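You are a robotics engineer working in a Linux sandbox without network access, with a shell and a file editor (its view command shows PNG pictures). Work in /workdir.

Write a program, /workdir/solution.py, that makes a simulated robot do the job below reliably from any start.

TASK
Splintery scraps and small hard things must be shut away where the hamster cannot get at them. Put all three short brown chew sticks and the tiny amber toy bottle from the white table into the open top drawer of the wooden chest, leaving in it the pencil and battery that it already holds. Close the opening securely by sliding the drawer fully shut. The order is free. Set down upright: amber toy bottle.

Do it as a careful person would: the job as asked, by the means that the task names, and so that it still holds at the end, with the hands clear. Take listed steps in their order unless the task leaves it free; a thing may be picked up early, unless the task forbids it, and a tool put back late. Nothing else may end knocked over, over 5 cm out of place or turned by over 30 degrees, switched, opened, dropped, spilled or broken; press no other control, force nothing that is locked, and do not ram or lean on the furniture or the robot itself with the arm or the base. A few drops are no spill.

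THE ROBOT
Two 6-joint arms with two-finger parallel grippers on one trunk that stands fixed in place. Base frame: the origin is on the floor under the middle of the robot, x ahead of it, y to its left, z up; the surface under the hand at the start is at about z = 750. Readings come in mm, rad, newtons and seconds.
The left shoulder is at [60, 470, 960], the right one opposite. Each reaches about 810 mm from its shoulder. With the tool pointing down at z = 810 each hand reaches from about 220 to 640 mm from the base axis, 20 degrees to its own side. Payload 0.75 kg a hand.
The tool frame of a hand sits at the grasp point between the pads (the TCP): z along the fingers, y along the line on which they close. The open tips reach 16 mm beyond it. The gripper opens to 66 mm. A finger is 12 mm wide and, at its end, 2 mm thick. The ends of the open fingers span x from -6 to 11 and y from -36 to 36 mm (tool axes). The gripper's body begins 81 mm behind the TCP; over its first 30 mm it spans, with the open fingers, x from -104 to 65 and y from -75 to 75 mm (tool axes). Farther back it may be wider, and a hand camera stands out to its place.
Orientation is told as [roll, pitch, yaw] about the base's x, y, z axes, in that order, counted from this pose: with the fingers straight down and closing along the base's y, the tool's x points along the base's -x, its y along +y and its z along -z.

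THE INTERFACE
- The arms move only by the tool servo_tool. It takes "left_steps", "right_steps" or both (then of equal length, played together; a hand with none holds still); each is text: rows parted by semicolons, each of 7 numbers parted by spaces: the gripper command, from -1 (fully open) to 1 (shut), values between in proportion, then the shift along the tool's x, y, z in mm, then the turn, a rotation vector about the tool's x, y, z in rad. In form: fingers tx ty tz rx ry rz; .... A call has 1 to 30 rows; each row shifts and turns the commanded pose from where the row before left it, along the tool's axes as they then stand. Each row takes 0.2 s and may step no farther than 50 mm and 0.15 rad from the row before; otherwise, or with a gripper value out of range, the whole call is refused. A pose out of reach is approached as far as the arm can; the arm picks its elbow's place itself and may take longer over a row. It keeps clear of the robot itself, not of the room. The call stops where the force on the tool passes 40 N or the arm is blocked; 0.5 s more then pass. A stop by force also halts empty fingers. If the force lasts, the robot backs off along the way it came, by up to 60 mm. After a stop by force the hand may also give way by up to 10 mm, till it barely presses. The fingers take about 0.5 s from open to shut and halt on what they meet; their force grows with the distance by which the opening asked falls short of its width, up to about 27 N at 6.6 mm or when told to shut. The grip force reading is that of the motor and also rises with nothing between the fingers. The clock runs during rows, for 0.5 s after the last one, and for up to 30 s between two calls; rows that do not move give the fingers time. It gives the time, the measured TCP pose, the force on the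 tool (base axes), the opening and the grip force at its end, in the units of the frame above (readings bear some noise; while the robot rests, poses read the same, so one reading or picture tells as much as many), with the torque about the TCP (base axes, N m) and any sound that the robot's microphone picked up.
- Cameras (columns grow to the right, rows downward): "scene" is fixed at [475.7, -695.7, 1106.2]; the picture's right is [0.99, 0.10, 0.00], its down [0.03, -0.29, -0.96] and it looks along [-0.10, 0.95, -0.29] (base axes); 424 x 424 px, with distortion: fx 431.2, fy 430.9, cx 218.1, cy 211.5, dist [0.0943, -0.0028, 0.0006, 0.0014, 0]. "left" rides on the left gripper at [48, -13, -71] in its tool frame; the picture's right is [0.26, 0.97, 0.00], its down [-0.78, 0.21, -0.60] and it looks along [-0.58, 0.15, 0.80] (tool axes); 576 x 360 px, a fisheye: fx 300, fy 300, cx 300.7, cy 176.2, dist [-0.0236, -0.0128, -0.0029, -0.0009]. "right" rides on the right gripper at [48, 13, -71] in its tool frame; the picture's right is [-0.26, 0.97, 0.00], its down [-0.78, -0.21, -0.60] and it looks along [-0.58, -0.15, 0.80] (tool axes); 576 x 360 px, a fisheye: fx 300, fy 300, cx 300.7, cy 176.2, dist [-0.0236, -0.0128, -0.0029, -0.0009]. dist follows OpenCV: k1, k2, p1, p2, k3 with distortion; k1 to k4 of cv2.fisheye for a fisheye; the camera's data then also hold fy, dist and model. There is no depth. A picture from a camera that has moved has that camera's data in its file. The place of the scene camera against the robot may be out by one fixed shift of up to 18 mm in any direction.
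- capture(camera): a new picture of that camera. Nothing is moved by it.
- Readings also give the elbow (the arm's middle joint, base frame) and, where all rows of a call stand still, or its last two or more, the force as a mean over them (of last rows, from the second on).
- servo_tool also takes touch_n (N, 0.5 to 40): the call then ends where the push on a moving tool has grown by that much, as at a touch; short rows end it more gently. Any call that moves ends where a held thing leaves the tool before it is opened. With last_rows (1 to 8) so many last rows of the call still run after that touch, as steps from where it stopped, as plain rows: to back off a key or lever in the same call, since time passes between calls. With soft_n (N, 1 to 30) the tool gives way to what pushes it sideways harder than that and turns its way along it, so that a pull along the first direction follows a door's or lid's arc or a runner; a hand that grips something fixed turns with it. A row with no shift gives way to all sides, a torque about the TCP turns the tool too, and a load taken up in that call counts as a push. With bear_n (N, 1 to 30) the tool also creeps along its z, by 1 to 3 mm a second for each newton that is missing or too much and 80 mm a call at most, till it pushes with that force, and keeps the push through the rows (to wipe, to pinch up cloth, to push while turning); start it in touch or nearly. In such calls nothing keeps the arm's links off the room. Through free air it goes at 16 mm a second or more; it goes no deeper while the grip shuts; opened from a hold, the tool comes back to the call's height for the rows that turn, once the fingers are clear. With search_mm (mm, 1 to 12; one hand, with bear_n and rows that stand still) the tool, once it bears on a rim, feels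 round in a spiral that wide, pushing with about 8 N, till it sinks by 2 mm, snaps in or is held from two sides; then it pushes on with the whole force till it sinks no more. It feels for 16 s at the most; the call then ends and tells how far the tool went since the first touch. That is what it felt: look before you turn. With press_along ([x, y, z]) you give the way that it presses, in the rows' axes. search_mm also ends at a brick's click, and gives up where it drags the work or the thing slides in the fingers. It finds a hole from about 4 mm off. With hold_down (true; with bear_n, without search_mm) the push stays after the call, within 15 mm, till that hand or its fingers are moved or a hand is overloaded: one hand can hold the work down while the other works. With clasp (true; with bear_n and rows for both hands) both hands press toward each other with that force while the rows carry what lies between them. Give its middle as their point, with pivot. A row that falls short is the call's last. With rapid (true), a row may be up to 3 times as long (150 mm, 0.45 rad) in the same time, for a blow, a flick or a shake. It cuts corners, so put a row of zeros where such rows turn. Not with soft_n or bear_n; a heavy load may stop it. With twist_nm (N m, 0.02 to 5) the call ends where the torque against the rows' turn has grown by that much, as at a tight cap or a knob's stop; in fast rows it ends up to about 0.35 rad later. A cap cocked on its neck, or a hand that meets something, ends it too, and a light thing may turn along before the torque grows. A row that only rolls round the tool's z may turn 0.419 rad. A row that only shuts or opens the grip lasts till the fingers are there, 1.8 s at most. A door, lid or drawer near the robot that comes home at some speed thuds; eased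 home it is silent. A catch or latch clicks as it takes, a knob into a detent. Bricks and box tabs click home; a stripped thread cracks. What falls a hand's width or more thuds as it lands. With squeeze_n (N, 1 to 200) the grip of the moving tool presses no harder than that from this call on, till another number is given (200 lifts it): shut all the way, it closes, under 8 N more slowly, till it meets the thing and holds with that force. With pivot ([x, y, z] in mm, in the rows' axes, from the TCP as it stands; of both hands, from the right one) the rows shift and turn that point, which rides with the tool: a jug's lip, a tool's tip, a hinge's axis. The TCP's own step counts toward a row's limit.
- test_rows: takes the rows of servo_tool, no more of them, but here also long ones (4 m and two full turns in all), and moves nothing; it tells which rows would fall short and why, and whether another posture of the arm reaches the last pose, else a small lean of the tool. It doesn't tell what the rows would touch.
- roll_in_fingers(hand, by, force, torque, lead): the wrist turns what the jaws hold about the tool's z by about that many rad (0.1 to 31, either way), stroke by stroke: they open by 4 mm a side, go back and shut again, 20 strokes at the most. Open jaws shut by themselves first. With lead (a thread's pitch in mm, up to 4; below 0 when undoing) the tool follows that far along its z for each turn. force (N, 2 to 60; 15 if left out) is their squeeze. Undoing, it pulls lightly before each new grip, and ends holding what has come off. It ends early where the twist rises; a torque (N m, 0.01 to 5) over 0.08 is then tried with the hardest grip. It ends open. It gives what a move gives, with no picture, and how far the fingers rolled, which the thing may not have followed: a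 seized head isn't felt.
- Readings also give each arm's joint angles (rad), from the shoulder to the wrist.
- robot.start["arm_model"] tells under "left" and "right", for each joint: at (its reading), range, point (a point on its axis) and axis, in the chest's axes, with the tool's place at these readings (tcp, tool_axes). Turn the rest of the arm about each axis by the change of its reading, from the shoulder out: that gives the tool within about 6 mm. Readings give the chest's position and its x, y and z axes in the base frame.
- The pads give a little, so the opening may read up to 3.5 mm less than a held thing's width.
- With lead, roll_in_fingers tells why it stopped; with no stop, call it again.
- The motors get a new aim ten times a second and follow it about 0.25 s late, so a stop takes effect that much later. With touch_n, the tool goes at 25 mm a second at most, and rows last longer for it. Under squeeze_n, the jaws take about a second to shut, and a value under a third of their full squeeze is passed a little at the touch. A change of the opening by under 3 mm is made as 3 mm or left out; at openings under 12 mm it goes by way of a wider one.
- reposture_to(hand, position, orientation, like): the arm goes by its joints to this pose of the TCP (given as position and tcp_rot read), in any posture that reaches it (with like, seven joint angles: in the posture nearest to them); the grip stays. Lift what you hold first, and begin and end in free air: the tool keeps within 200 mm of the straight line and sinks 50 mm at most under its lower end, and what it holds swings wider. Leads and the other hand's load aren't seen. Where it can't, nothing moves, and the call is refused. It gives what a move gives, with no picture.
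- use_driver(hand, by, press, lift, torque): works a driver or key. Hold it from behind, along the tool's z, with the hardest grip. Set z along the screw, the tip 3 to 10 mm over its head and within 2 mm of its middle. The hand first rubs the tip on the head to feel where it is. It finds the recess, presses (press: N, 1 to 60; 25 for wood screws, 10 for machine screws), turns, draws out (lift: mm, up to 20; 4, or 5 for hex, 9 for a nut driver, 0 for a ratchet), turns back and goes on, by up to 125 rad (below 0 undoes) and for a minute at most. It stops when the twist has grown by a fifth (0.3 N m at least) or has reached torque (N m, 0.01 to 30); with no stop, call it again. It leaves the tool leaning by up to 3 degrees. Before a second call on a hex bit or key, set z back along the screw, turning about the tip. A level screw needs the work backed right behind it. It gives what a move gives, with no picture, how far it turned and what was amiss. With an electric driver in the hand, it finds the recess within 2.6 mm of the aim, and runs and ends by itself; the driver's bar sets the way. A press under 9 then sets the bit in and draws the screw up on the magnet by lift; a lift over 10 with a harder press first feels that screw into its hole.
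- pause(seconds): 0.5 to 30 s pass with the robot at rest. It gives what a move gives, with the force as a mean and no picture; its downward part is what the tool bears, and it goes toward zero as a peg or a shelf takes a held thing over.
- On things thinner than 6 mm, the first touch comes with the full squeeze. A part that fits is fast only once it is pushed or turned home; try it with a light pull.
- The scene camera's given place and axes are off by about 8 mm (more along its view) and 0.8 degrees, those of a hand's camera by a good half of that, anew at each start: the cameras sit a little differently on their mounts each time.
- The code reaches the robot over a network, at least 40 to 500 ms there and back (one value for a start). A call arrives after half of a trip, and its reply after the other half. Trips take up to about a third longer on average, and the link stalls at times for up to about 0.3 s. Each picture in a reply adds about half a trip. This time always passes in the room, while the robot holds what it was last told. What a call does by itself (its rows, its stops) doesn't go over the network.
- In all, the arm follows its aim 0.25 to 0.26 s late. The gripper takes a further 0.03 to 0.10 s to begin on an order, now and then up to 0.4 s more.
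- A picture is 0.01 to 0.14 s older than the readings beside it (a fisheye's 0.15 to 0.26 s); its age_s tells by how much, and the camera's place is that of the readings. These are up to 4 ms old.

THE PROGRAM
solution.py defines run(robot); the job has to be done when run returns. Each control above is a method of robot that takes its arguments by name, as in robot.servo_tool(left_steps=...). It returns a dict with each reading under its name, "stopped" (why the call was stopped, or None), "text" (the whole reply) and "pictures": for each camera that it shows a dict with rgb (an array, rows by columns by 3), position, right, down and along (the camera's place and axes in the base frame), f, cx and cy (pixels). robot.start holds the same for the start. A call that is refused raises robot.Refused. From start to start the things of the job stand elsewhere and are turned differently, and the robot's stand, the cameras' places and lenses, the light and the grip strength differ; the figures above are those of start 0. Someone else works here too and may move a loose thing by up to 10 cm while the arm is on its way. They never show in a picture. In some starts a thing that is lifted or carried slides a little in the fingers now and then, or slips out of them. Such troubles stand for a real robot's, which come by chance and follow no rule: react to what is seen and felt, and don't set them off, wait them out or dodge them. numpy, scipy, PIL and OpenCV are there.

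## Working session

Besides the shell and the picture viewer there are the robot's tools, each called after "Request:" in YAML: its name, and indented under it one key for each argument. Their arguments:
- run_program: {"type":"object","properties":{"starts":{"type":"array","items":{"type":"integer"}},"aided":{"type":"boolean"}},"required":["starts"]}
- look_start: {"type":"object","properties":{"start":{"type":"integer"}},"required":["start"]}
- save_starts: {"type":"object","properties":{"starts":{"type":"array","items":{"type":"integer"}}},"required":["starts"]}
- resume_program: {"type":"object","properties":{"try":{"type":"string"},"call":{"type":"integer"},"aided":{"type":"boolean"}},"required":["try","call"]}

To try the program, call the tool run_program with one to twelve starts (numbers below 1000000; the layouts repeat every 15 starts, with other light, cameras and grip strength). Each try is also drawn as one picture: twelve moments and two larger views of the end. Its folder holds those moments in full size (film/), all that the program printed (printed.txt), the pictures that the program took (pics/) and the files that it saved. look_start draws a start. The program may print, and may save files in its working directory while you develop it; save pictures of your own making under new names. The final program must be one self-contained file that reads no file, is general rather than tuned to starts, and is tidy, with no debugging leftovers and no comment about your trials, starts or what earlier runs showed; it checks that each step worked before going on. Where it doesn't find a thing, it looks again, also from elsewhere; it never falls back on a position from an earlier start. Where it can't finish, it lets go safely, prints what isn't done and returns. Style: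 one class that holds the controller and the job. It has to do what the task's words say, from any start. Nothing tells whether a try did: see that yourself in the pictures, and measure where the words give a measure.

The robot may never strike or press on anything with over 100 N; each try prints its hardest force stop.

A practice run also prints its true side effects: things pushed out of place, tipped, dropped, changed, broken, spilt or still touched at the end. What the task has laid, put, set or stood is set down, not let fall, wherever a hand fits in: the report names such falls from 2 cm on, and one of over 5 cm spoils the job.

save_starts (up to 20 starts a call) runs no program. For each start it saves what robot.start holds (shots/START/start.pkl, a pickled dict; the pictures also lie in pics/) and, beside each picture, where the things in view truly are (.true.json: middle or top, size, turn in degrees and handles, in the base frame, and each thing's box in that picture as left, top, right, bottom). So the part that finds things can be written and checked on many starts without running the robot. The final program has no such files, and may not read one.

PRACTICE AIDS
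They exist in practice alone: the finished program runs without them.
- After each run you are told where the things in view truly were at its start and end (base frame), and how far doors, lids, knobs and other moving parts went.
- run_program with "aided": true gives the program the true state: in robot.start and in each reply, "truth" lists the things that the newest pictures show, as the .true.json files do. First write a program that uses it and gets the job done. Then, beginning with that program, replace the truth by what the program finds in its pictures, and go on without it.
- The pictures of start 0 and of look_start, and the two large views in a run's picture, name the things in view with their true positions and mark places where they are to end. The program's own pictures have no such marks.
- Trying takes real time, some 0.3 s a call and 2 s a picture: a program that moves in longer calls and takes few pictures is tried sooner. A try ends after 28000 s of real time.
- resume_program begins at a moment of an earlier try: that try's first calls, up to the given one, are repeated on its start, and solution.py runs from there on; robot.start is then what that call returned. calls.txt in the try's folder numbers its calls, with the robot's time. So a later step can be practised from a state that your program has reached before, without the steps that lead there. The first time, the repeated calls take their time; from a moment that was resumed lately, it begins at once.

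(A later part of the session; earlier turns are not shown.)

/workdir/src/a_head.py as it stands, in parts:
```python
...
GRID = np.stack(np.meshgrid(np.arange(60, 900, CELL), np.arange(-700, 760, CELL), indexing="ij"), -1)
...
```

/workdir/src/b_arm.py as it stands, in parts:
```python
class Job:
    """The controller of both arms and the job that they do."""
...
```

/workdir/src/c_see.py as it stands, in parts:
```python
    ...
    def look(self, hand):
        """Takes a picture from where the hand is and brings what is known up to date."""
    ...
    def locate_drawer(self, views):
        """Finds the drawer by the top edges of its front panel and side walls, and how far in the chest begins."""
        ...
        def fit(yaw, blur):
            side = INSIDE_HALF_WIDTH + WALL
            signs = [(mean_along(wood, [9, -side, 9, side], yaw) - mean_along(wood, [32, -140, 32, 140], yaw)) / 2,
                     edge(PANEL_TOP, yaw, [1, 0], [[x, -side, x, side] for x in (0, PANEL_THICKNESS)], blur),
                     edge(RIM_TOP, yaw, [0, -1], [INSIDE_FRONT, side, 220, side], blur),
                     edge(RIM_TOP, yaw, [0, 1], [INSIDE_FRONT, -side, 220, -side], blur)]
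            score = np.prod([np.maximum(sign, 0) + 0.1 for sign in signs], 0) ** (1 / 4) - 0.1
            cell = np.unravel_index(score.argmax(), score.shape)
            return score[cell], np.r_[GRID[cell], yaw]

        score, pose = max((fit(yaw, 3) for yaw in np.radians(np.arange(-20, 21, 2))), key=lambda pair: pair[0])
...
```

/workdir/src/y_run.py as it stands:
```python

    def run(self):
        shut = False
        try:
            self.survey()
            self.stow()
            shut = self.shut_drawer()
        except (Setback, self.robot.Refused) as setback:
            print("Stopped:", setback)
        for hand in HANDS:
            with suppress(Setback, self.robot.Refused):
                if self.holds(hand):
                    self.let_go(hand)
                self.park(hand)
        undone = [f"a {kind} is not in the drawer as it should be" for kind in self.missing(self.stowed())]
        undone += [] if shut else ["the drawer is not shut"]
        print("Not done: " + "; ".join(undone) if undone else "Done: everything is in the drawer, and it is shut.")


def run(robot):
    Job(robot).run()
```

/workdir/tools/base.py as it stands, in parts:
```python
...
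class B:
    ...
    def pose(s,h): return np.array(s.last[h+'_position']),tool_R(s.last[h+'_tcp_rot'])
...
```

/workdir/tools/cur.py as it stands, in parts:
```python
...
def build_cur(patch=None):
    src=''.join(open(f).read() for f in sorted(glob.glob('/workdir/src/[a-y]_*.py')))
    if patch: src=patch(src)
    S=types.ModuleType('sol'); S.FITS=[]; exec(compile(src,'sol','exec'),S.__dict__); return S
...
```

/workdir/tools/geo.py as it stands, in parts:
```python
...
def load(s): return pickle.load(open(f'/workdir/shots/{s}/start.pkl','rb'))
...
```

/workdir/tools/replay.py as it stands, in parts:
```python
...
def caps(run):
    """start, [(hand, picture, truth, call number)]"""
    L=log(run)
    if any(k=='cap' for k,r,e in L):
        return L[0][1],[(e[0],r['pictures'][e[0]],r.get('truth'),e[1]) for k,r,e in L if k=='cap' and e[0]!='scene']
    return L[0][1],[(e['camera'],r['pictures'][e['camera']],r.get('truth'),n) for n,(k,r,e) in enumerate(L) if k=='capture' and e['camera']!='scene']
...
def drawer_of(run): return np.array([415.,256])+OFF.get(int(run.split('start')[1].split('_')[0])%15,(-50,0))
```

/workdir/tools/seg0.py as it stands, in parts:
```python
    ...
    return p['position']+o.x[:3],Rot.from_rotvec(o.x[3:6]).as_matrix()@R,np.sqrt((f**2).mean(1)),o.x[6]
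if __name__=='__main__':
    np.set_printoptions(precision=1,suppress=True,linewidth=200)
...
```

```bash
cd /workdir; cat -n src/g_shut.py src/y_run.py src/z_dev.py; cat tools/mk.sh tools/sm.sh tools/cur.py tools/t10.py tools/replay.py
```

```text
     1	
     2	    # Shutting the drawer. Friction in a straightening elbow reads as a push and would stop the arm early,
     3	    # so the closed left fingers push in strokes that come from the wrist while the elbow stays as it is.
     4	
     5	    def depth_of(self, position, axes):
     6	        """How far the closed hand reaches past the drawer's front."""
     7	        points = hand_points(position, axes, 0.0)
     8	        return np.where(points[..., 2] < PANEL_TOP, relative(points, self.drawer.pose)[..., 0], -np.inf).max(-1)
     9	
    10	    def pushing_postures(self, depth):
    11	        """Postures with growing lean in which the hand reaches so far past the drawer's front, beside the knob.
    12	
    13	        Near the chest the hand leans far, to stay clear of its top, and aside, so that the wrist stays bent.
    14	        """
    15	        shoulder, yaw = self.arms["left"].shoulder, self.drawer.pose[2]
    16	        height, lean, aside = (845, 40, 0) if self.drawer.travel > 90 else (805, 60, 0.42)
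    17	        tip = self.by_drawer(depth, np.copysign(120, relative(shoulder, self.drawer.pose)[1]), height)
    18	        heading = np.arctan2(*(tip - shoulder)[1::-1])
    19	        heading += np.copysign(aside, yaw - heading)
    20	        axes = about(2, heading) @ about(1, -np.radians(np.arange(-5, lean, 0.1))) @ about(2, yaw - heading) @ DOWN
    21	        position = tip - TIP * axes[..., 2]
    22	        position -= np.outer(self.depth_of(position, axes) - depth, about(2, yaw)[:, 0])
    23	        joints = self.joints_for("left", position, axes)
    24	        joints = joints[(joints[:, 2] < JOINT_LIMITS[1, 2]) & (abs(joints[:, 3]) < 1.7) & (joints[:, 4] > 0.38)]
    25	        if not len(joints):
    26	            raise Setback("the drawer's front is out of reach")
    27	        return joints
    28	
    29	    def stroke_path(self, length):
    30	        """Postures, a step apart, from just before the drawer's front on; the elbow's bend stays the same if it can."""
    31	        choices = [self.pushing_postures(depth) for depth in np.arange(-17, length, FEELING_STEP)]
    32	        bend = choices[-1][-1, 2]
    33	        path = np.array([postures[np.abs(postures[:, 2] - bend).argmin()] for postures in choices])
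    34	        path[np.abs(path[:, 2] - bend) < 0.01, 2] = bend
    35	        return path
    36	
    37	    def relax_elbow(self, hand):
    38	        """Takes back the lead that an elbow needed to straighten against its friction."""
    39	        if self.arms[hand].ways[2] < 0:
    40	            self.turn_joints(hand, 1.5 * FRICTION_LAG * np.eye(6)[2], 30, take_up=False)
    41	            self.arms[hand].ways[2] = 0
    42	
    43	    def push(self, change):
    44	        """Pushes by a turn of the joints and moves the drawer's frame along; tells how far the hand went."""
    45	        before = self.depth_of(*self.tool("left"))
    46	        try:
    47	            self.turn_joints("left", change, 50)
    48	        finally:
    49	            depth = self.depth_of(*self.tool("left"))
    50	            self.drawer.pose[:2] = self.by_drawer(max(depth, 0), 0)[:2]
    51	            self.drawer.travel -= max(depth, 0)
    52	            self.drawer.clicked |= self.drawer.travel < 45 and "click" in self.readings.get("heard", "")
    53	        return depth - before
    54	
    55	    def stroke(self, length, by_feel):
    56	        """Pushes the drawer by a length, the last so many mm in small steps; tells whether it met a stop."""
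    57	        path = self.stroke_path(length)
    58	        position, axes = self.frame_at("left", path[0])
    59	        if self.depth_of(*self.tool("left")) < -50 or self.tool("left")[0][2] > PANEL_TOP + 20:
    60	            self.travel("left", position - 18 * about(2, self.drawer.pose[2])[:, 0], axes)
    61	        with suppress(Setback):
    62	            self.move("left", position, axes, 80)
    63	        if np.linalg.norm(self.tool("left")[0] - position) > 16:
    64	            self.move("left", position, axes, 40)
    65	        self.relax_elbow("left")
    66	        steps = np.diff(path, axis=0)
    67	        quick = max(len(steps) - int(by_feel / FEELING_STEP), 0)
    68	        stalls = 0
    69	        try:
    70	            for first in range(0, quick, 7):
    71	                self.push(steps[:quick][first:first + 7].sum(0))
    72	            for step in steps[quick:]:
    73	                gain = self.push(step)
    74	                stalls = stalls + 1 if gain < 0.9 else 0
    75	                if stalls >= 4 or (self.drawer.clicked and gain < 1.9):
    76	                    return True
    77	        except Setback:
    78	            return True
    79	        return False
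    80	
    81	    def back_off(self, distance):
    82	        """Draws the left hand back to a distance from the drawer's front."""
    83	        for _ in range(4):
    84	            lacking = distance + self.depth_of(*self.tool("left"))
    85	            if lacking < 0.4 * distance:
    86	                return
    87	            with suppress(Setback):
    88	                self.shift("left", -lacking * about(2, self.drawer.pose[2])[:, 0], 60)
    89	
    90	    def shut_drawer(self):
    91	        """Tells whether the drawer has come to a stop at the chest, with a click or time after time."""
    92	        self.make_way("left")
    93	        self.park("left")
    94	        self.set_fingers("left", 0)
    95	        idle = 0
    96	        while idle < 8:
    97	            left, stopped = self.drawer.travel, False
    98	            with suppress(Setback):
    99	                if left > 50:
   100	                    self.stroke((left - 30) / np.ceil((left - 30) / 65), 0)
   101	                else:
   102	                    stopped = self.stroke(max(left, 0) + 14, 34)
   103	            idle = idle + 1 if left - self.drawer.travel < 2 else 0
   104	            if stopped and (self.drawer.clicked or (idle >= 3 and self.drawer.travel < 14)):
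   105	                self.back_off(60)
   106	                return True
   107	            self.back_off(20)
   108	        self.back_off(60)
   109	        return False
   110	
   111	    def run(self):
   112	        shut = False
   113	        try:
   114	            self.survey()
   115	            self.stow()
   116	            shut = self.shut_drawer()
   117	        except (Setback, self.robot.Refused) as setback:
   118	            print("Stopped:", setback)
   119	        for hand in HANDS:
   120	            with suppress(Setback, self.robot.Refused):
   121	                if self.holds(hand):
   122	                    self.let_go(hand)
   123	                self.park(hand)
   124	        undone = [f"a {kind} is not in the drawer as it should be" for kind in self.missing(self.stowed())]
   125	        undone += [] if shut else ["the drawer is not shut"]
   126	        print("Not done: " + "; ".join(undone) if undone else "Done: everything is in the drawer, and it is shut.")
   127	
   128	
   129	def run(robot):
   130	    Job(robot).run()
   131	
   132	
   133	# ---- dev only ----
   134	import pickle, traceback, time
   135	np.set_printoptions(precision=1, suppress=True, linewidth=220)
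   136	LOG = []
   137	def say(*a):
   138	    with open('say.txt', 'a') as f: print(*a, file=f)
   139	class Proxy:
   140	    def __init__(self, robot):
   141	        self.r = robot; self.start = robot.start; self.Refused = robot.Refused; self.n = 0; self.truth = {}
   142	        self.note(robot.start); LOG.append(('start', robot.start, None))
   143	    def note(self, r):
   144	        self.last_truth = r.get('truth') or []
   145	    def __getattr__(self, name):
   146	        def call(**k):
   147	            r = getattr(self.r, name)(**k); self.n += 1; self.note(r)
   148	            LOG.append((name, {a: b for a, b in r.items() if a != 'text' or r.get('stopped')}, k))
   149	            extra = [(a, b) for a, b in r.items() if ('out of reach' in a or 'heard' in a)]
   150	            if extra or r.get('stopped'): say('   !!', self.n, r.get('stopped'), extra)
   151	            return r
   152	        return call
   153	def wrap(name, after):
   154	    f = getattr(Job, name)
   155	    def g(self, *a, **k):
   156	        r = f(self, *a, **k); after(self, r, *a, **k); return r
   157	    setattr(Job, name, g)
   158	def terr(j, t):
   159	    c = [np.array(u['centre'][:2]) for u in j.robot.last_truth if u['name'].endswith(t.kind)]
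   160	    return min((t.pose[:2] - x for x in c), key=np.linalg.norm) if c else t.pose[:2]
   161	def T(j): return '#%d t%.0f' % (j.robot.n, j.readings['time'])
   162	wrap('look', lambda j, v, h: say(T(j), 'look', h, v.position.round(), *['%s%s%d%s' % (t.shape[0], t.level[0], t.sighted, terr(j, t)) for t in v.things], '/', len(j.things)))
   163	wrap('locate_drawer', lambda j, d, v: say('drawer', d.pose[:2], np.degrees(d.pose[2]).round(1), d.travel, '%.2f' % d.score))
   164	wrap('plan', lambda j, p, t, hands=None: say('plan', t.shape, t.level, t.pose[:2], '%s>%s pitch %d skew %d roll %d cost %.1f' % (p.hand, p.level, p.pitch, np.degrees((p.yaw - t.pose[2] + np.pi / 2) % np.pi - np.pi / 2), np.degrees(np.arcsin(p.axes[2, 1])), p.cost), p.pose[:2], np.degrees(p.pose[2]).round()))
   165	wrap('move', lambda j, r, h, p, a, s, *x: say('   .', T(j), h[0], p.round(), 'err', j.tool(h)[0] - p, np.degrees(Rotation.from_matrix(j.tool(h)[1] @ a.T).as_rotvec()), 'F', j.readings[h + '_ft_force']))
   166	wrap('lower', lambda j, r, h, p, a, *x: say(T(j), 'touch', h, '%.1f' % r, 'err', j.tool(h)[0] - p, 'F', j.readings[h + '_ft_force']))
   167	wrap('set_fingers', lambda j, r, h, o, **k: say(T(j), 'fingers', h, round(o), r, j.readings[h + '_grip_force']) if o < 25 else 0)
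   168	wrap('survey', lambda j, r: say('errors', *[np.degrees(j.offsets(h)) for h in HANDS], [a.tips_seen for a in j.arms.values()]))
   169	def dnow(j): return [t['now'] for t in j.robot.last_truth if t['name'].endswith('right craft chest drawer') and t['name'].startswith('top')]
   170	wrap('stroke', lambda j, r, *a: say(T(j), 'stroke', np.round(a, 1), r, 'left %.1f' % j.drawer.travel, dnow(j), 'F', j.readings['left_ft_force']))
   171	wrap('push', lambda j, r, *a: say('   .', T(j), 'push %.1f' % r, 'F', j.readings['left_ft_force'], dnow(j)))
   172	_init = Setback.__init__
   173	def _sb(self, m): say('SETBACK', m); _init(self, m)
   174	Setback.__init__ = _sb
   175	def run(robot):
   176	    job = Job(Proxy(robot))
   177	    try: job.run()
   178	    except Exception: say(traceback.format_exc()); print(traceback.format_exc()[-600:])
   179	    say(T(job), 'end', *['%s%s%s' % (t.shape[0], t.level[0], t.pose[:2]) for t in job.things])
   180	    pickle.dump(LOG, open('log.pkl', 'wb'))
#!/bin/bash
# mk.sh [final]
cd /workdir
if [ "$1" = final ]; then cat src/[a-y]_*.py > solution.py; else cat src/*.py > solution.py; fi
python3 -m py_compile solution.py && wc -l solution.py; rm -rf __pycache__
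#!/bin/bash
# compact summary of runs: sm.sh 015
for d in /workdir/runs/$1_*; do echo "== $(basename $d) $(grep -E '^errors' $d/say.txt | cut -c7-) | $(grep -E '^drawer' $d/say.txt | tail -1) x$(grep -cE '^drawer' $d/say.txt) looks $(grep -c ' look ' $d/say.txt)"
echo "   touch: $(grep ' touch ' $d/say.txt | awk '{printf "%s%s ", substr($4,1,1), $5}') grips: $(grep -E 'fingers \w+ 0 ' $d/say.txt | awk '{printf "%s ", $6}')"
grep -E -B1 '!!' $d/say.txt | grep -v '^--' | cut -c1-135 | grep -v -B1 -E "None \[\('heard', 'click'\)\]" | grep -v '^--' | awk '/!!.*click/{next} /push/{last=$0; next} {if(last!="" && $0~/!!/)print last; last=""; print}'; grep -E '^SETBACK|Traceback' $d/say.txt | grep -v 'stopped in row' | cut -c1-120; grep stroke $d/say.txt | tail -1; done
# replays a run's log with the CURRENT source where only perception is exercised (captures), ignoring moves
from replay import *
import glob
def build_cur(patch=None):
    src=''.join(open(f).read() for f in sorted(glob.glob('/workdir/src/[a-y]_*.py')))
    if patch: src=patch(src)
    S=types.ModuleType('sol'); S.FITS=[]; exec(compile(src,'sol','exec'),S.__dict__); return S
def with_cur(S_old,j,names,patch=None):
    S=build_cur(patch)
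    for n in names: setattr(S_old.Job,n,S.Job.__dict__[n])
    return S
from replay import *
S=build('a','b','c','d')
for run in sys.argv[1:]:
    st,C=caps(run); rb=types.SimpleNamespace(start=st); j=S.Job(rb); D=drawer_of(run); V=[]
    for h,p,T,n in C[:13]:
        rb.capture=lambda camera:{'pictures':{h:p}}; V.append(j.look(h))
    for k in([0],[1,2],[1,2,3]):
        d=j.locate_drawer([V[i] for i in k]); print(run,k,d.pose[:2]-D,np.degrees(d.pose[2]).round(1),d.travel,'%.2f'%d.score)
import sys,types,pickle,glob,time,json; sys.path.insert(0,'/workdir/tools')
import numpy as np, cv2
np.set_printoptions(precision=1,suppress=True,linewidth=200)
def build(*parts):
    m=types.ModuleType('sol'); src=''.join(open(f).read() for p in parts for f in sorted(glob.glob(f'/workdir/src/{p}_*.py')))
    open('/tmp/sol_built.py','w').write(src); exec(compile(src,'/tmp/sol_built.py','exec'),m.__dict__); return m
def log(run): return pickle.load(open(f'/workdir/runs/{run}/log.pkl','rb'))
def caps(run):
    """start, [(hand, picture, truth, call number)]"""
    L=log(run)
    if any(k=='cap' for k,r,e in L):
        return L[0][1],[(e[0],r['pictures'][e[0]],r.get('truth'),e[1]) for k,r,e in L if k=='cap' and e[0]!='scene']
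    return L[0][1],[(e['camera'],r['pictures'][e['camera']],r.get('truth'),n) for n,(k,r,e) in enumerate(L) if k=='capture' and e['camera']!='scene']
OFF={0:(0,0),6:(-50,-50),1:(-50,-100),12:(-50,-100),13:(-50,-100),8:(-100,-150),5:(-150,-200),9:(0,250)}
def drawer_of(run): return np.array([415.,256])+OFF.get(int(run.split('start')[1].split('_')[0])%15,(-50,0))
```

```bash
cd /workdir; grep -v '^   \.' runs/019_start77/say.txt | head -50 | cut -c1-200; echo; grep -v '^   \.' runs/019_start78/say.txt | head -30 | cut -c1-200
```

```text
#4 t6 look left [ 167.   81. 1129.] st1[638.4 -73. ] / 1
drawer [ 192. -146.] 0.5 325.0 0.33
#7 t12 look left [ 114.  -46. 1129.] sd1[ 325.9 -125.3] sd1[496.8 -90.9] bd1[ 367.9 -116.8] / 4
#10 t16 look left [  82.  -11. 1111.] sd2[ 331.3 -121.8] bd2[ 374.4 -113.7] / 4
#13 t20 look left [ 187.   -6. 1127.] bd3[ 370.3 -107.1] / 4
drawer [ 186. -172.] 4.5 368.0 0.22
#16 t27 look left [ 146.  -80. 1118.] sd3[ 325.6 -121.8] sd2[500.4 -85. ] bd4[ 369.1 -112.5] / 4
#19 t32 look left [ 127.  -31. 1108.] bd5[ 369.2 -112.7] / 4
#22 t36 look left [ 130.  -15. 1116.] sd4[ 325.7 -124.3] sd3[500.6 -87.3] bd6[ 369.3 -115.1] / 4
drawer [ 176. -172.] 1.0 365.0 0.27
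#25 t42 look left [ 107.  -83. 1124.] sd5[ 325.3 -124.3] sd4[500.5 -87.4] bd7[ 368.9 -115.1] / 4
#28 t47 look left [ 126.  -25. 1113.] / 4
#31 t51 look left [ 133.  -13. 1110.] sd6[ 325.4 -125.2] bd8[ 369.1 -116. ] / 4
drawer [ 174. -170.] 0.0 366.0 0.29
#34 t58 look left [ 174.   26. 1136.] st1[ 336.4 -129.9] st1[529.6 -93.3] st2[664.  -76.7] bt1[ 384.6 -121.6] / 7
drawer [ 180. -152.] -1.5 367.0 0.44
#37 t64 look left [ 107.  -52. 1115.] sd7[ 318.7 -117.5] sd5[493.8 -82.5] bd9[ 361.9 -109. ] / 7
#40 t69 look left [  73.  -13. 1108.] sd8[ 318.8 -117.5] bd10[ 362.  -109.1] / 7
#43 t73 look left [ 185.  -12. 1123.] sd9[ 318.4 -118.9] bd11[ 361.6 -110.4] / 7
drawer [ 168. -166.] 0.0 379.0 0.24
#46 t80 look left [  56.  -66. 1112.] sd10[ 318.3 -120.2] sd6[493.5 -84.8] bd12[ 361.6 -111.6] / 7
#49 t84 look left [  58.  -29. 1108.] / 7
#52 t88 look left [ 128.   -4. 1116.] sd11[ 318.4 -120.8] bd13[ 361.7 -112.2] / 7
drawer [ 168. -168.] 0.5 365.0 0.22
#55 t94 look left [  55.  -65. 1123.] sd12[ 318.3 -121.1] sd7[493.7 -85.6] bd14[ 361.8 -112.4] / 7
#58 t98 look left [  58.  -33. 1105.] / 7
#61 t102 look left [ 127.   -6. 1117.] sd13[ 318.4 -121.6] bd15[ 361.9 -113. ] / 7
drawer [ 168. -170.] 1.0 363.0 0.22
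#64 t109 look left [ 169.  233. 1136.] st2[ 336.7 -131.7] bt2[ 384.  -123.5] / 7
drawer [374. 280.] 0.5 285.0 0.56
#67 t114 look left [ 332.  237. 1115.] st1[506.7 -98.4] / 7
#70 t118 look left [ 317.  268. 1113.] st1[ 323.5 -133.1] bt1[ 369.  -124.9] / 7
#73 t123 look left [ 440.  275. 1113.] st2[504.4 -97.3] / 7
drawer [360. 290.] -1.0 391.0 0.37
#76 t130 look left [ 378.  342. 1041.] / 7
#79 t134 look left [ 373.  259. 1050.] st2[ 324.8 -131.1] bt2[ 370.  -123.6] / 6
#83 t143 look right [ 306. -149. 1003.] st3[512.7 -88.5] st1[632.3 -71.3] bt3[ 380.5 -116.4] / 7
#86 t147 look right [ 208. -133.  994.] st3[ 339.7 -121.8] bt4[ 384.3 -113.1] / 7
#89 t152 look right [ 240.  -97. 1004.] st4[ 339.4 -121.8] st4[515.9 -84.3] bt5[ 383.8 -113.1] / 7
#92 t156 look right [ 271. -164.  960.] st5[ 339.5 -121.7] st5[515.7 -84.1] bt6[ 383.8 -113. ] / 7
#95 t161 look right [ 314. -224.  998.] st6[ 339.6 -121.6] bt7[ 383.8 -113. ] / 7
#99 t171 look left [315.  34. 992.] st7[ 335.2 -115.8] st6[513.9 -74.3] st2[636.8 -53.7] bt8[ 380.  -106.2] / 7
#102 t176 look left [258.  -2. 961.] st8[ 334.9 -115.5] bt9[ 379.7 -105.9] / 7
#105 t180 look left [199. -47. 993.] st9[ 334.6 -114.6] st7[513.3 -73.5] bt10[ 379.4 -105.1] / 7
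drawer [360. 264.] 0.5 347.0 0.43
errors [ 0.1 -0.  -1.   0.1  3.9  0.2] [ 1.3  0.4  0.1 -1.9 -1.2 -0.4] [True, True]
plan stick table [ 334.6 -114.6] right>table pitch 15 skew 0 roll 0 cost 9.2 [300. -40.] 345.0
#109 t196 look right [ 251. -140.  909.] st10[ 334.4 -114.9] bt11[ 379.  -105.3] / 7
plan stick table [ 334.4 -114.9] right>table pitch 10 skew 0 roll -5 cost 8.7 [280. -60.] 120.0
#120 t211 touch right 3.4 err [-0.3 -1.   3.4] F [-0.7, -2.3, 11.5]

#4 t6 look left [ 266.  160. 1131.] st1[ 396.9 -139.2] / 1
drawer [382. 278.] -5.0 360.0 0.37
#7 t12 look left [ 337.  237. 1113.] bt1[475.5 -12. ] / 1
#10 t17 look left [ 323.  261. 1113.] st1[294.1  -8.4] / 2
#13 t22 look left [ 448.  258. 1114.] st1[ 382.7 -138.4] bt2[463.5 -14.6] / 3
drawer [360. 252.] -0.5 339.0 0.43
#16 t29 look left [ 319.  202. 1109.] bt3[465.1 -16.2] / 3
#19 t34 look left [ 300.  232. 1115.] st2[288.1 -25.5] / 3
#22 t39 look left [ 429.  238. 1116.] bt4[466.2 -26.1] / 3
drawer [362. 242.] -0.5 337.0 0.45
#25 t46 look left [ 378.  299. 1037.] / 3
#28 t51 look left [ 377.  213. 1049.] / 3
#31 t56 look left [ 472.  247. 1043.] / 3
#35 t65 look right [ 311. -192. 1006.] st2[ 410.  -136.7] st1[588.8 -89.3] / 4
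#38 t70 look right [ 204. -178. 1002.] / 3
#41 t75 look right [ 417. -180. 1011.] st2[578.8 -92.3] / 3
#44 t80 look right [ 281. -295. 1004.] st3[302.3  -8.7] st3[580.4 -92.9] / 3
#49 t87 look right [ 193. -331. 1004.] st3[ 402.9 -132.3] / 3
#54 t95 look right [ 443. -313. 1005.] / 3
#57 t101 look right [ 312.  -51. 1008.] st4[ 402.5 -133.1] st4[580.4 -94.2] bt1[481.1  -8.9] / 4
#60 t106 look right [ 340. -123.  960.] st5[ 402.7 -133. ] / 4
#63 t112 look right [ 382. -188. 1007.] st6[ 402.9 -132.6] st5[580.5 -93.6] / 4
#67 t123 look left [370.  78. 999.] st7[ 401.9 -131.8] bt2[479.3  -7.4] / 4
#71 t130 look left [244. -16. 958.] bt3[479.2  -7.3] / 4
#74 t134 look left [273. -18. 997.] st8[ 401.7 -131.7] st6[578.6 -92. ] bt4[479.4  -7.4] / 4
drawer [366. 256.] 1.0 337.0 0.45
errors [ 1.2  0.3  0.4 -2.5 -0.  -1.3] [-0.6  0.7  0.6  1.4  0.2  2. ] [True, True]
plan bottle table [479.4  -7.4] right>table pitch 20 skew -40 roll 0 cost 4.6 [280. -60.] 90.0
#78 t151 look right [383. -67. 914.] bt5[479.2  -7.6] / 4
plan bottle table [479.2  -7.6] right>table pitch 20 skew -40 roll 0 cost 4.6 [280. -60.] 90.0
```

```bash
cd /workdir; ls shots | wc -l; python3 - <<'E'
import pickle,glob,numpy as np
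np.set_printoptions(precision=0,suppress=True,linewidth=200)
OFF={0:(0,0),6:(-50,-50),1:(-50,-100),12:(-50,-100),13:(-50,-100),8:(-100,-150),5:(-150,-200),9:(0,250)}
rows=[]
for d in glob.glob('shots/*/start.pkl'):
    k=int(d.split('/')[1]); s=pickle.load(open(d,'rb'))
    rows.append((k%15,k,np.array([415,256])+OFF.get(k%15,(-50,0)),np.array(s['left_position']),np.array(s['right_position']),np.array(s['pictures']['scene']['position'])))
for r in sorted(rows,key=lambda r:r[:2]): print(*r)
E
```

```text
60
0 0 [415 256] [440. 245. 978.] [ 336. -110.  994.] [ 476. -696. 1106.]
0 15 [415 256] [ 324.  142. 1064.] [ 336. -110.  978.] [  772. -1828.  1612.]
0 30 [415 256] [ 325.  141. 1012.] [ 337. -108. 1046.] [ 516. -650. 1248.]
0 45 [415 256] [355. 221. 988.] [ 329. -132. 1046.] [ 332. -632. 1252.]
1 1 [365 156] [ 329.  131. 1016.] [ 370. -196. 1029.] [ 394. -722. 1112.]
1 16 [365 156] [333. 120. 985.] [ 312. -169. 1049.] [ 455. -730. 1081.]
1 31 [365 156] [ 330.  128. 1052.] [ 380. -232. 1013.] [  103. -1029.  1125.]
1 46 [365 156] [ 267.  114. 1069.] [ 365. -204. 1037.] [ -86. -476. 1211.]
2 2 [365 256] [ 316.  161. 1070.] [ 279.  -78. 1055.] [ 357. -674. 1221.]
2 17 [365 256] [373. 188. 977.] [ 343.  -86. 1016.] [ 235. -683. 1136.]
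2 32 [365 256] [423. 225. 996.] [344. -81. 972.] [ 452. -678. 1215.]
2 47 [365 256] [ 361.  211. 1022.] [348. -68. 982.] [ -24. -931. 1299.]
3 3 [365 256] [ 371.  192. 1023.] [ 280.  -75. 1055.] [ 447. -981. 1296.]
3 18 [365 256] [ 345.  235. 1068.] [ 338. -106. 1038.] [ 733. -948. 1243.]
3 33 [365 256] [ 350.  228. 1020.] [342. -89. 993.] [ 312. -648. 1175.]
3 48 [365 256] [ 420.  315. 1046.] [ 335. -114. 1042.] [  520. -1002.  1207.]
4 4 [365 256] [ 368.  260. 1034.] [ 343.  -87. 1025.] [  560. -1016.  1273.]
4 19 [365 256] [ 373.  189. 1006.] [ 340.  -98. 1033.] [ 230. -664. 1171.]
4 34 [365 256] [ 352.  227. 1023.] [ 336. -111. 1020.] [ 254. -677. 1145.]
4 49 [365 256] [372. 193. 999.] [ 335. -114. 1026.] [  239. -1390.  1402.]
5 5 [265  56] [ 353.   31. 1005.] [ 356. -364. 1022.] [ -14. -750. 1227.]
5 20 [265  56] [354.  21. 995.] [ 418. -376. 1014.] [ 255. -869. 1128.]
5 35 [265  56] [354.   4. 980.] [ 350. -370. 1004.] [  244. -1152.  1379.]
5 50 [265  56] [ 289.   28. 1059.] [ 329. -367. 1032.] [ 595. -842. 1087.]
6 6 [365 206] [387. 158. 976.] [ 371. -192.  974.] [ 328. -745. 1205.]
6 21 [365 206] [ 263.  122. 1074.] [ 331. -123.  983.] [   32. -1023.  1310.]
6 36 [365 206] [ 322.  148. 1044.] [ 380. -172.  992.] [  47. -702. 1104.]
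6 51 [365 206] [ 317.  158. 1064.] [ 311. -169. 1067.] [ 589. -759. 1067.]
7 7 [365 256] [ 358.  216. 1067.] [ 338. -108.  985.] [ 233. -644. 1178.]
7 22 [365 256] [ 344.  238. 1039.] [ 330. -128. 1022.] [ 411. -686. 1093.]
7 37 [365 256] [ 356.  220. 1070.] [ 283.  -64. 1030.] [ 672. -643. 1095.]
7 52 [365 256] [ 438.  320. 1039.] [ 345.  -81. 1019.] [ 507. -685. 1070.]
8 8 [315 106] [341.  97. 973.] [ 365. -320. 1019.] [  578. -1463.  1431.]
8 23 [315 106] [ 286.   45. 1042.] [ 334. -253. 1048.] [-166. -389. 1222.]
8 38 [315 106] [347.  71. 968.] [ 403. -336. 1054.] [  55. -625. 1225.]
8 53 [315 106] [ 288.   37. 1051.] [ 353. -225. 1060.] [ 272. -754. 1141.]
9 9 [415 506] [ 322.  383. 1035.] [289.  13. 943.] [ 458. -554. 1181.]
9 24 [415 506] [ 363.  450. 1002.] [289.   9. 943.] [ 529. -513. 1277.]
9 39 [415 506] [347. 456. 996.] [287.  37. 943.] [ 720. -516. 1150.]
9 54 [415 506] [ 368.  390. 1035.] [285.  50. 943.] [ 246. -545. 1129.]
10 10 [365 256] [389. 228. 996.] [ 347.  -71. 1024.] [ 347. -708. 1214.]
10 25 [365 256] [367. 201. 997.] [ 341.  -94. 1008.] [ 220. -998. 1401.]
10 40 [365 256] [365. 204. 981.] [ 330. -129.  986.] [ 300. -730. 1126.]
10 55 [365 256] [ 359.  216. 1057.] [ 391. -147.  967.] [ 261. -719. 1151.]
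11 11 [365 256] [370. 194. 991.] [ 345.  -79. 1021.] [ 196. -661. 1132.]
11 26 [365 256] [380. 244. 982.] [ 333. -121. 1022.] [ 227. -662. 1160.]
11 41 [365 256] [ 374.  251. 1042.] [ 279.  -78. 1035.] [ 638. -674. 1092.]
11 56 [365 256] [479. 334. 973.] [ 331. -124.  993.] [ 543. -971. 1382.]
12 12 [365 156] [ 323.  146. 1047.] [ 372. -190.  968.] [   27. -1062.  1255.]
12 27 [365 156] [ 338.  106. 1028.] [ 314. -164. 1074.] [ 201. -747. 1202.]
12 42 [365 156] [ 278.   85. 1075.] [ 269. -107. 1068.] [ 393. -769. 1197.]
12 57 [365 156] [403. 187. 982.] [ 321. -148. 1006.] [ 214. -737. 1234.]
13 13 [365 156] [ 343.   89. 1025.] [ 324. -142. 1043.] [  55. -667. 1115.]
13 28 [365 156] [ 346.   77. 1039.] [ 368. -199. 1041.] [ 189. -690. 1213.]
13 43 [365 156] [ 283.   66. 1063.] [ 320. -152. 1020.] [  68. -675. 1111.]
13 58 [365 156] [341.  96. 982.] [ 465. -311.  986.] [ 230. -714. 1217.]
14 14 [365 256] [ 414.  290. 1033.] [ 285.  -56. 1031.] [ 340. -666. 1216.]
14 29 [365 256] [362. 210. 989.] [ 276.  -88. 1064.] [ 290. -641. 1260.]
14 44 [365 256] [371. 194. 998.] [ 278.  -81. 1049.] [ 311. -675. 1179.]
14 59 [365 256] [ 372.  192. 1031.] [ 340.  -97. 1025.] [  482. -1044.  1194.]
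```

```bash
cd /workdir; python3 - <<'E'
import sys; sys.path.insert(0,'tools')
from replay import *
st,C=caps('019_start77')
print(st['left_position'],st['right_position'])
ims=[st['pictures']['left']['rgb'],C[0][1]['rgb'],C[20][1]['rgb'],C[21][1]['rgb']]
sc=cv2.resize(st['pictures']['scene']['rgb'],(360,360)); sc=np.pad(sc,((0,0),(0,216),(0,0)))
ims+= [sc,C[1][1]['rgb']]
m=np.vstack([np.hstack(ims[i:i+2]) for i in (0,2,4)])
cv2.imwrite('view/m.png',m[...,::-1])
E
```

```text
[263.3, 122.5, 1070.9] [284.4, -56.4, 1042.4]
```

View /workdir/view/m.png

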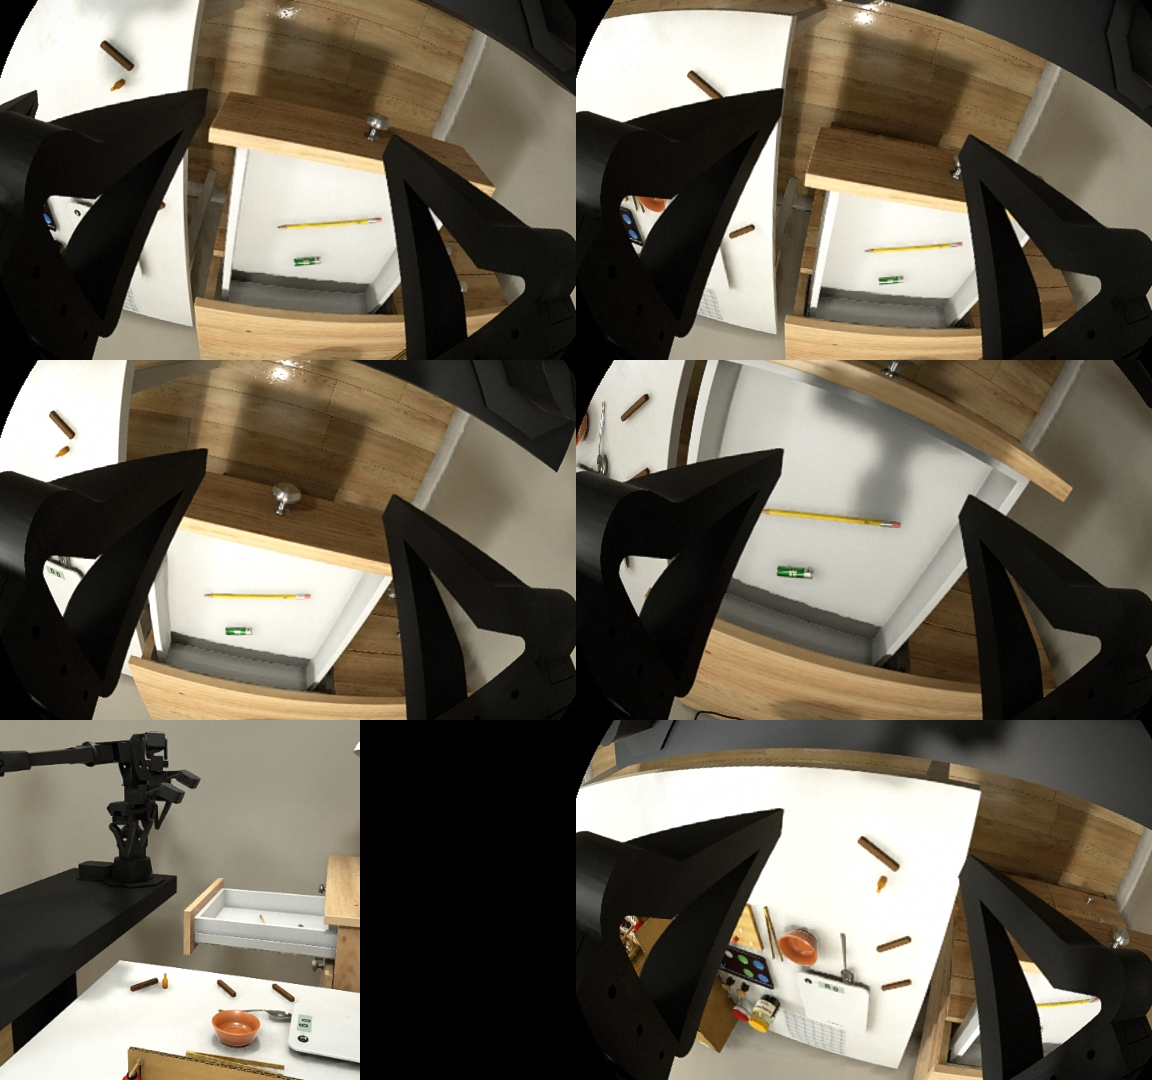

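```bash
cd /workdir; cat > tools/t30.py <<'E'
from cur import *
def patch(s):
    return s.replace("            return score[cell], np.r_[GRID[cell], yaw]\n","            FITS.append((score[cell],blur,np.array([x[cell] for x in signs])))\n            return score[cell], np.r_[GRID[cell], yaw]\n")
S=build_cur(patch)
def job(run,n):
    st,C=caps(run); rb=types.SimpleNamespace(start=st); j=S.Job(rb); V=[]
    for h,p,T,_ in C[:n]:
        rb.capture=lambda camera:{'pictures':{h:p}}; V.append(j.look(h))
    return j,V
def show(run,j,V,k):
    S.FITS.clear(); d=j.locate_drawer([V[i] for i in k]); b=max((f for f in S.FITS if f[1]==3),key=lambda f:f[0])
    print(run,k,d.pose[:2]-drawer_of(run),np.degrees(d.pose[2]).round(1),d.travel,'%.2f'%d.score,(100*b[2]).round())
if __name__=='__main__':
    run='019_start77'; j,V=job(run,24)
    for k in ([0],[10],[20],[0,10],[0,20],[0,10,20],[1,2,3],[4,5,6],[7,8,9],[11,12,13],[21,22,23]): show(run,j,V,k)
    for run in sorted(glob.glob('/workdir/runs/01[69]_*')):
        run=run.split('/')[-1]
        j,V=job(run,4)
        for k in ([0],[1,2,3]): show(run,j,V,k)
E
time python3 tools/t30.py
```

```text
019_start77 [0] [-183. -396.] 0.0 322.0 0.33 [80. 33. 64.  2.]
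019_start77 [10] [-177. -416.] 0.0 324.0 0.44 [100.  65.  90.   0.]
019_start77 [20] [-3. -6.] 0.5 253.0 0.45 [52. 60. 82. 13.]
019_start77 [0, 10] [-179. -396.] -1.0 325.0 0.35 [86. 44. 61.  1.]
019_start77 [0, 20] [-3. -8.] 1.0 251.0 0.47 [49. 50. 40. 49.]
019_start77 [0, 10, 20] [-3. -8.] 1.0 251.0 0.37 [37. 44. 28. 42.]
019_start77 [1, 2, 3] [-179. -430.] 2.0 327.0 0.19 [28. 21. 45.  1.]
019_start77 [4, 5, 6] [-191. -430.] 0.0 313.0 0.26 [71. 22. 45.  2.]
019_start77 [7, 8, 9] [-195. -430.] 0.0 310.0 0.27 [72. 22. 48.  2.]
019_start77 [11, 12, 13] [-189. -434.] 7.5 333.0 0.20 [32. 20. 36.  3.]
019_start77 [21, 22, 23] [-3. -4.] 0.0 346.0 0.46 [49. 43. 53. 39.]
016_start60 [0] [-13.  10.] -10.0 337.0 0.40 [61. 35. 22. 49.]
016_start60 [1, 2, 3] [-13.  -2.] -1.0 339.0 0.37 [60. 44. 17. 38.]
016_start61 [0] [ 7. -8.] 0.0 288.0 0.56 [72. 55. 25. 89.]
016_start61 [1, 2, 3] [ 7. -6.] 0.0 348.0 0.46 [60. 48. 40. 39.]
016_start68 [0] [ 5. -6.] 0.0 380.0 0.64 [93. 78. 22. 93.]
016_start68 [1, 2, 3] [ 7. -8.] 1.0 349.0 0.54 [53. 50. 65. 48.]
016_start70 [0] [ -7. -10.] 3.5 331.0 0.41 [82. 64. 12. 34.]
016_start70 [1, 2, 3] [-7. -4.] 1.0 337.0 0.53 [62. 49. 58. 45.]
016_start73 [0] [ 5. -2.] 2.0 343.0 0.42 [71. 55. 11. 54.]
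016_start73 [1, 2, 3] [ 7. -6.] 2.5 343.0 0.52 [58. 47. 52. 52.]
016_start74 [0] [-7.  6.] 2.5 369.0 0.60 [97. 60. 27. 79.]
016_start74 [1, 2, 3] [-3.  4.] 2.0 365.0 0.44 [52. 34. 50. 42.]
019_start75 [0] [ 3. -2.] -4.0 333.0 0.39 [48. 38. 22. 55.]
019_start75 [1, 2, 3] [ 1. -4.] -2.0 345.0 0.52 [60. 41. 59. 50.]
019_start76 [0] [ 7. -6.] -2.0 341.0 0.48 [63. 46. 21. 79.]
019_start76 [1, 2, 3] [  7. -10.] 0.0 343.0 0.48 [54. 46. 48. 44.]
019_start77 [0] [-179. -396.] 0.0 326.0 0.33 [79. 32. 64.  2.]
019_start77 [1, 2, 3] [-177. -430.] 2.0 331.0 0.19 [29. 21. 46.  1.]
019_start78 [0] [-1.  2.] -3.0 333.0 0.41 [47. 44. 25. 55.]
019_start78 [1, 2, 3] [-5. -4.] -0.5 339.0 0.43 [43. 44. 46. 40.]
019_start79 [0] [-3.  2.] 0.0 374.0 0.44 [94. 79.  8. 41.]
019_start79 [1, 2, 3] [-1.  0.] 1.0 343.0 0.48 [54. 47. 45. 46.]
019_start80 [0] [ 5. -4.] 0.0 337.0 0.70 [81. 59. 75. 68.]
019_start80 [1, 2, 3] [ 3. -4.] 0.0 339.0 0.53 [59. 48. 61. 46.]
019_start81 [0] [ 1. -4.] 0.5 345.0 0.51 [87. 46. 31. 52.]
019_start81 [1, 2, 3] [ 3. -2.] 0.0 344.0 0.51 [50. 47. 53. 54.]
019_start82 [0] [-5. -6.] -0.5 343.0 0.57 [90. 67. 51. 33.]
019_start82 [1, 2, 3] [-5. -6.] 0.0 343.0 0.51 [55. 48. 59. 45.]
019_start84 [0] [ -3. -10.] -2.0 315.0 0.62 [69. 57. 47. 81.]
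019_start84 [1, 2, 3] [-3. -6.] -1.5 339.0 0.46 [57. 49. 35. 47.]
real	2m47.301s
user	2m44.439s
sys	0m1.808s
```

```bash
cd /workdir; for d in runs/01[3-9]_*; do echo "$(basename $d) $(grep -E '^drawer' $d/say.txt | awk '{printf "%s/%s ", $(NF-1),$NF}') | $(grep ' stroke ' $d/say.txt | tail -1 | cut -c1-90)"; done
```

```text
013_start2 0.30/0.28 0.47/0.60 0.47/0.61  | #406 t651 stroke [21.6 30. ] True left 7.5 [-0.0] F [-27.2, 4.0, 16.5]
013_start3 0.35/0.52 0.34/0.32 0.51/0.46  | #378 t631 stroke [19. 30.] True left 5.0 [-0.0] F [-28.7, 4.8, 17.8]
013_start5 0.45/0.46 0.52/0.58 0.52/0.60  | #274 t484 stroke [17.7 30. ] True left 3.7 [-0.0] F [-10.3, 2.2, 9.2]
013_start7 0.45/0.48 0.32/0.61 0.32/0.64  | #371 t604 stroke [18.8 30. ] True left 4.8 [-0.0] F [-20.6, 4.5, 17.9]
013_start8 0.39/0.52 0.55/0.61 0.54/0.61  | 
013_start9 0.27/0.00 0.41/0.42 0.42/0.43  | #248 t347 stroke [22.9 30. ] True left 8.9 [-0.0] F [-18.0, 2.6, 17.8]
014_start0  | 
015_start16 281.0/0.45 354.0/0.45 351.0/0.51 345.0/0.52  | #420 t616 stroke [54. 40.] True left 7.5 [-0.0] F [-5.9, 2.6, -0.9]
015_start19 379.0/0.49 361.0/0.45 345.0/0.48  | #393 t550 stroke [47.2 40. ] True left 5.4 [-0.0] F [-26.9, 2.4, 17.2]
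015_start20 331.0/0.60 344.0/0.48 345.0/0.48  | #298 t499 stroke [52.8 40. ] True left 9.5 [-0.0] F [-27.2, 11.4, 12.2]
015_start21 255.0/0.57 343.0/0.51 341.0/0.51  | #463 t665 stroke [51. 40.] True left 2.9 [-0.0] F [-4.3, -1.0, 0.9]
015_start22 348.0/0.31 340.0/0.59 344.0/0.54 345.0/0.55  | #414 t554 stroke [52. 40.] True left 7.1 [-0.0] F [-6.3, 0.2, 2.5]
015_start23 371.0/0.35 343.0/0.55 345.0/0.56  | #282 t443 stroke [54.1 40. ] True left 6.6 [-0.0] F [-32.0, 6.0, 17.1]
016_start60 313.0/0.40 337.0/0.36 341.0/0.48  | #436 t714 stroke [50.3 40. ] True left 30.3 [] F [-19.2, 3.7, -1.4]
016_start61 391.0/0.41 349.0/0.46 343.0/0.47  | #413 t642 stroke [54.4 40. ] True left 4.5 [] F [-22.3, 2.0, 13.6]
016_start68 385.0/0.65 347.0/0.54 346.0/0.54  | #288 t402 stroke [52.3 40. ] True left 9.7 [] F [-27.5, 4.9, 16.5]
016_start70 313.0/0.38 333.0/0.50 340.0/0.56  | #351 t482 stroke [47.6 40. ] True left 1.7 [] F [-8.9, 0.6, 9.2]
016_start73 345.0/0.43 343.0/0.52 336.0/0.54  | #444 t663 stroke [49. 40.] True left -2.1 [] F [-22.8, 2.3, 13.4]
016_start74 340.0/0.61 365.0/0.45 356.0/0.47  | #419 t645 stroke [52.4 40. ] True left -0.0 [] F [-25.5, 3.3, 13.2]
017_start0 331.0/0.55 341.0/0.54 341.0/0.55  | #507 t808 stroke [49.5 34. ] True left 1.7 [-0.0] F [-30.6, 4.0, 16.5]
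017_start5 351.0/0.53 338.0/0.49 343.0/0.49  | #383 t581 stroke [52.1 34. ] True left 3.8 [-0.0] F [-27.6, 5.8, 16.8]
017_start9 357.0/0.32 339.0/0.44 345.0/0.45  | #354 t490 stroke [47. 34.] True left 10.2 [-0.0] F [-28.1, 0.1, 17.2]
018_start12 343.0/0.36 356.0/0.49 342.0/0.50  | #579 t759 stroke [45.7 34. ] True left 5.0 [-0.0] F [-4.8, 0.7, 1.3]
018_start2 347.0/0.28 347.0/0.45 343.0/0.45  | #653 t975 stroke [46. 34.] True left 6.4 [-0.0] F [-24.3, 1.5, 15.2]
018_start8 367.0/0.43 345.0/0.51 347.0/0.50  | #394 t505 stroke [50.8 34. ] True left 10.1 [-0.0] F [-20.2, 4.9, 13.0]
019_start75 328.0/0.37 343.0/0.52 339.0/0.53  | #407 t562 stroke [49.5 34. ] True left 2.0 [] F [-23.3, 1.2, 14.1]
019_start76 363.0/0.39 344.0/0.48 343.0/0.48  | #460 t632 stroke [48. 34.] True left 4.5 [] F [-7.6, 3.4, -0.4]
019_start77 325.0/0.33 368.0/0.22 365.0/0.27 366.0/0.29 367.0/0.44 379.0/0.24 365.0/0.22 363.0/0.22 285.0/0.56 391.0/0.37 347.0/0.43  | #277 t439 stroke [50.1 34. ] True left 6.2 [] F [-9.9, 2.2, 8.1]
019_start78 360.0/0.37 339.0/0.43 337.0/0.45 337.0/0.45  | #469 t784 stroke [43.7 34. ] True left -5.0 [] F [-25.7, 1.3, 14.8]
019_start79 362.0/0.41 343.0/0.48 339.0/0.48  | #413 t599 stroke [48.9 34. ] True left -0.0 [] F [-26.8, 3.0, 16.5]
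019_start80 329.0/0.68 339.0/0.53 343.0/0.54  | #299 t396 stroke [56.4 34. ] True left 5.9 [] F [-22.4, 7.4, 13.0]
019_start81 329.0/0.49 344.0/0.51 341.0/0.51  | #459 t754 stroke [49. 34.] True left 4.2 [] F [-28.8, 2.8, 16.8]
019_start82 347.0/0.57 343.0/0.51 343.0/0.52  | #400 t538 stroke [46.9 34. ] True left 5.9 [] F [-30.8, 3.6, 18.0]
019_start84 327.0/0.63 339.0/0.46 345.0/0.47  | #273 t360 stroke [46.6 34. ] True left 11.2 [] F [-12.3, -0.9, 9.0]grep: runs/014_start0/say.txt: No such file or directory
grep: runs/014_start0/say.txt: No such file or directory
```

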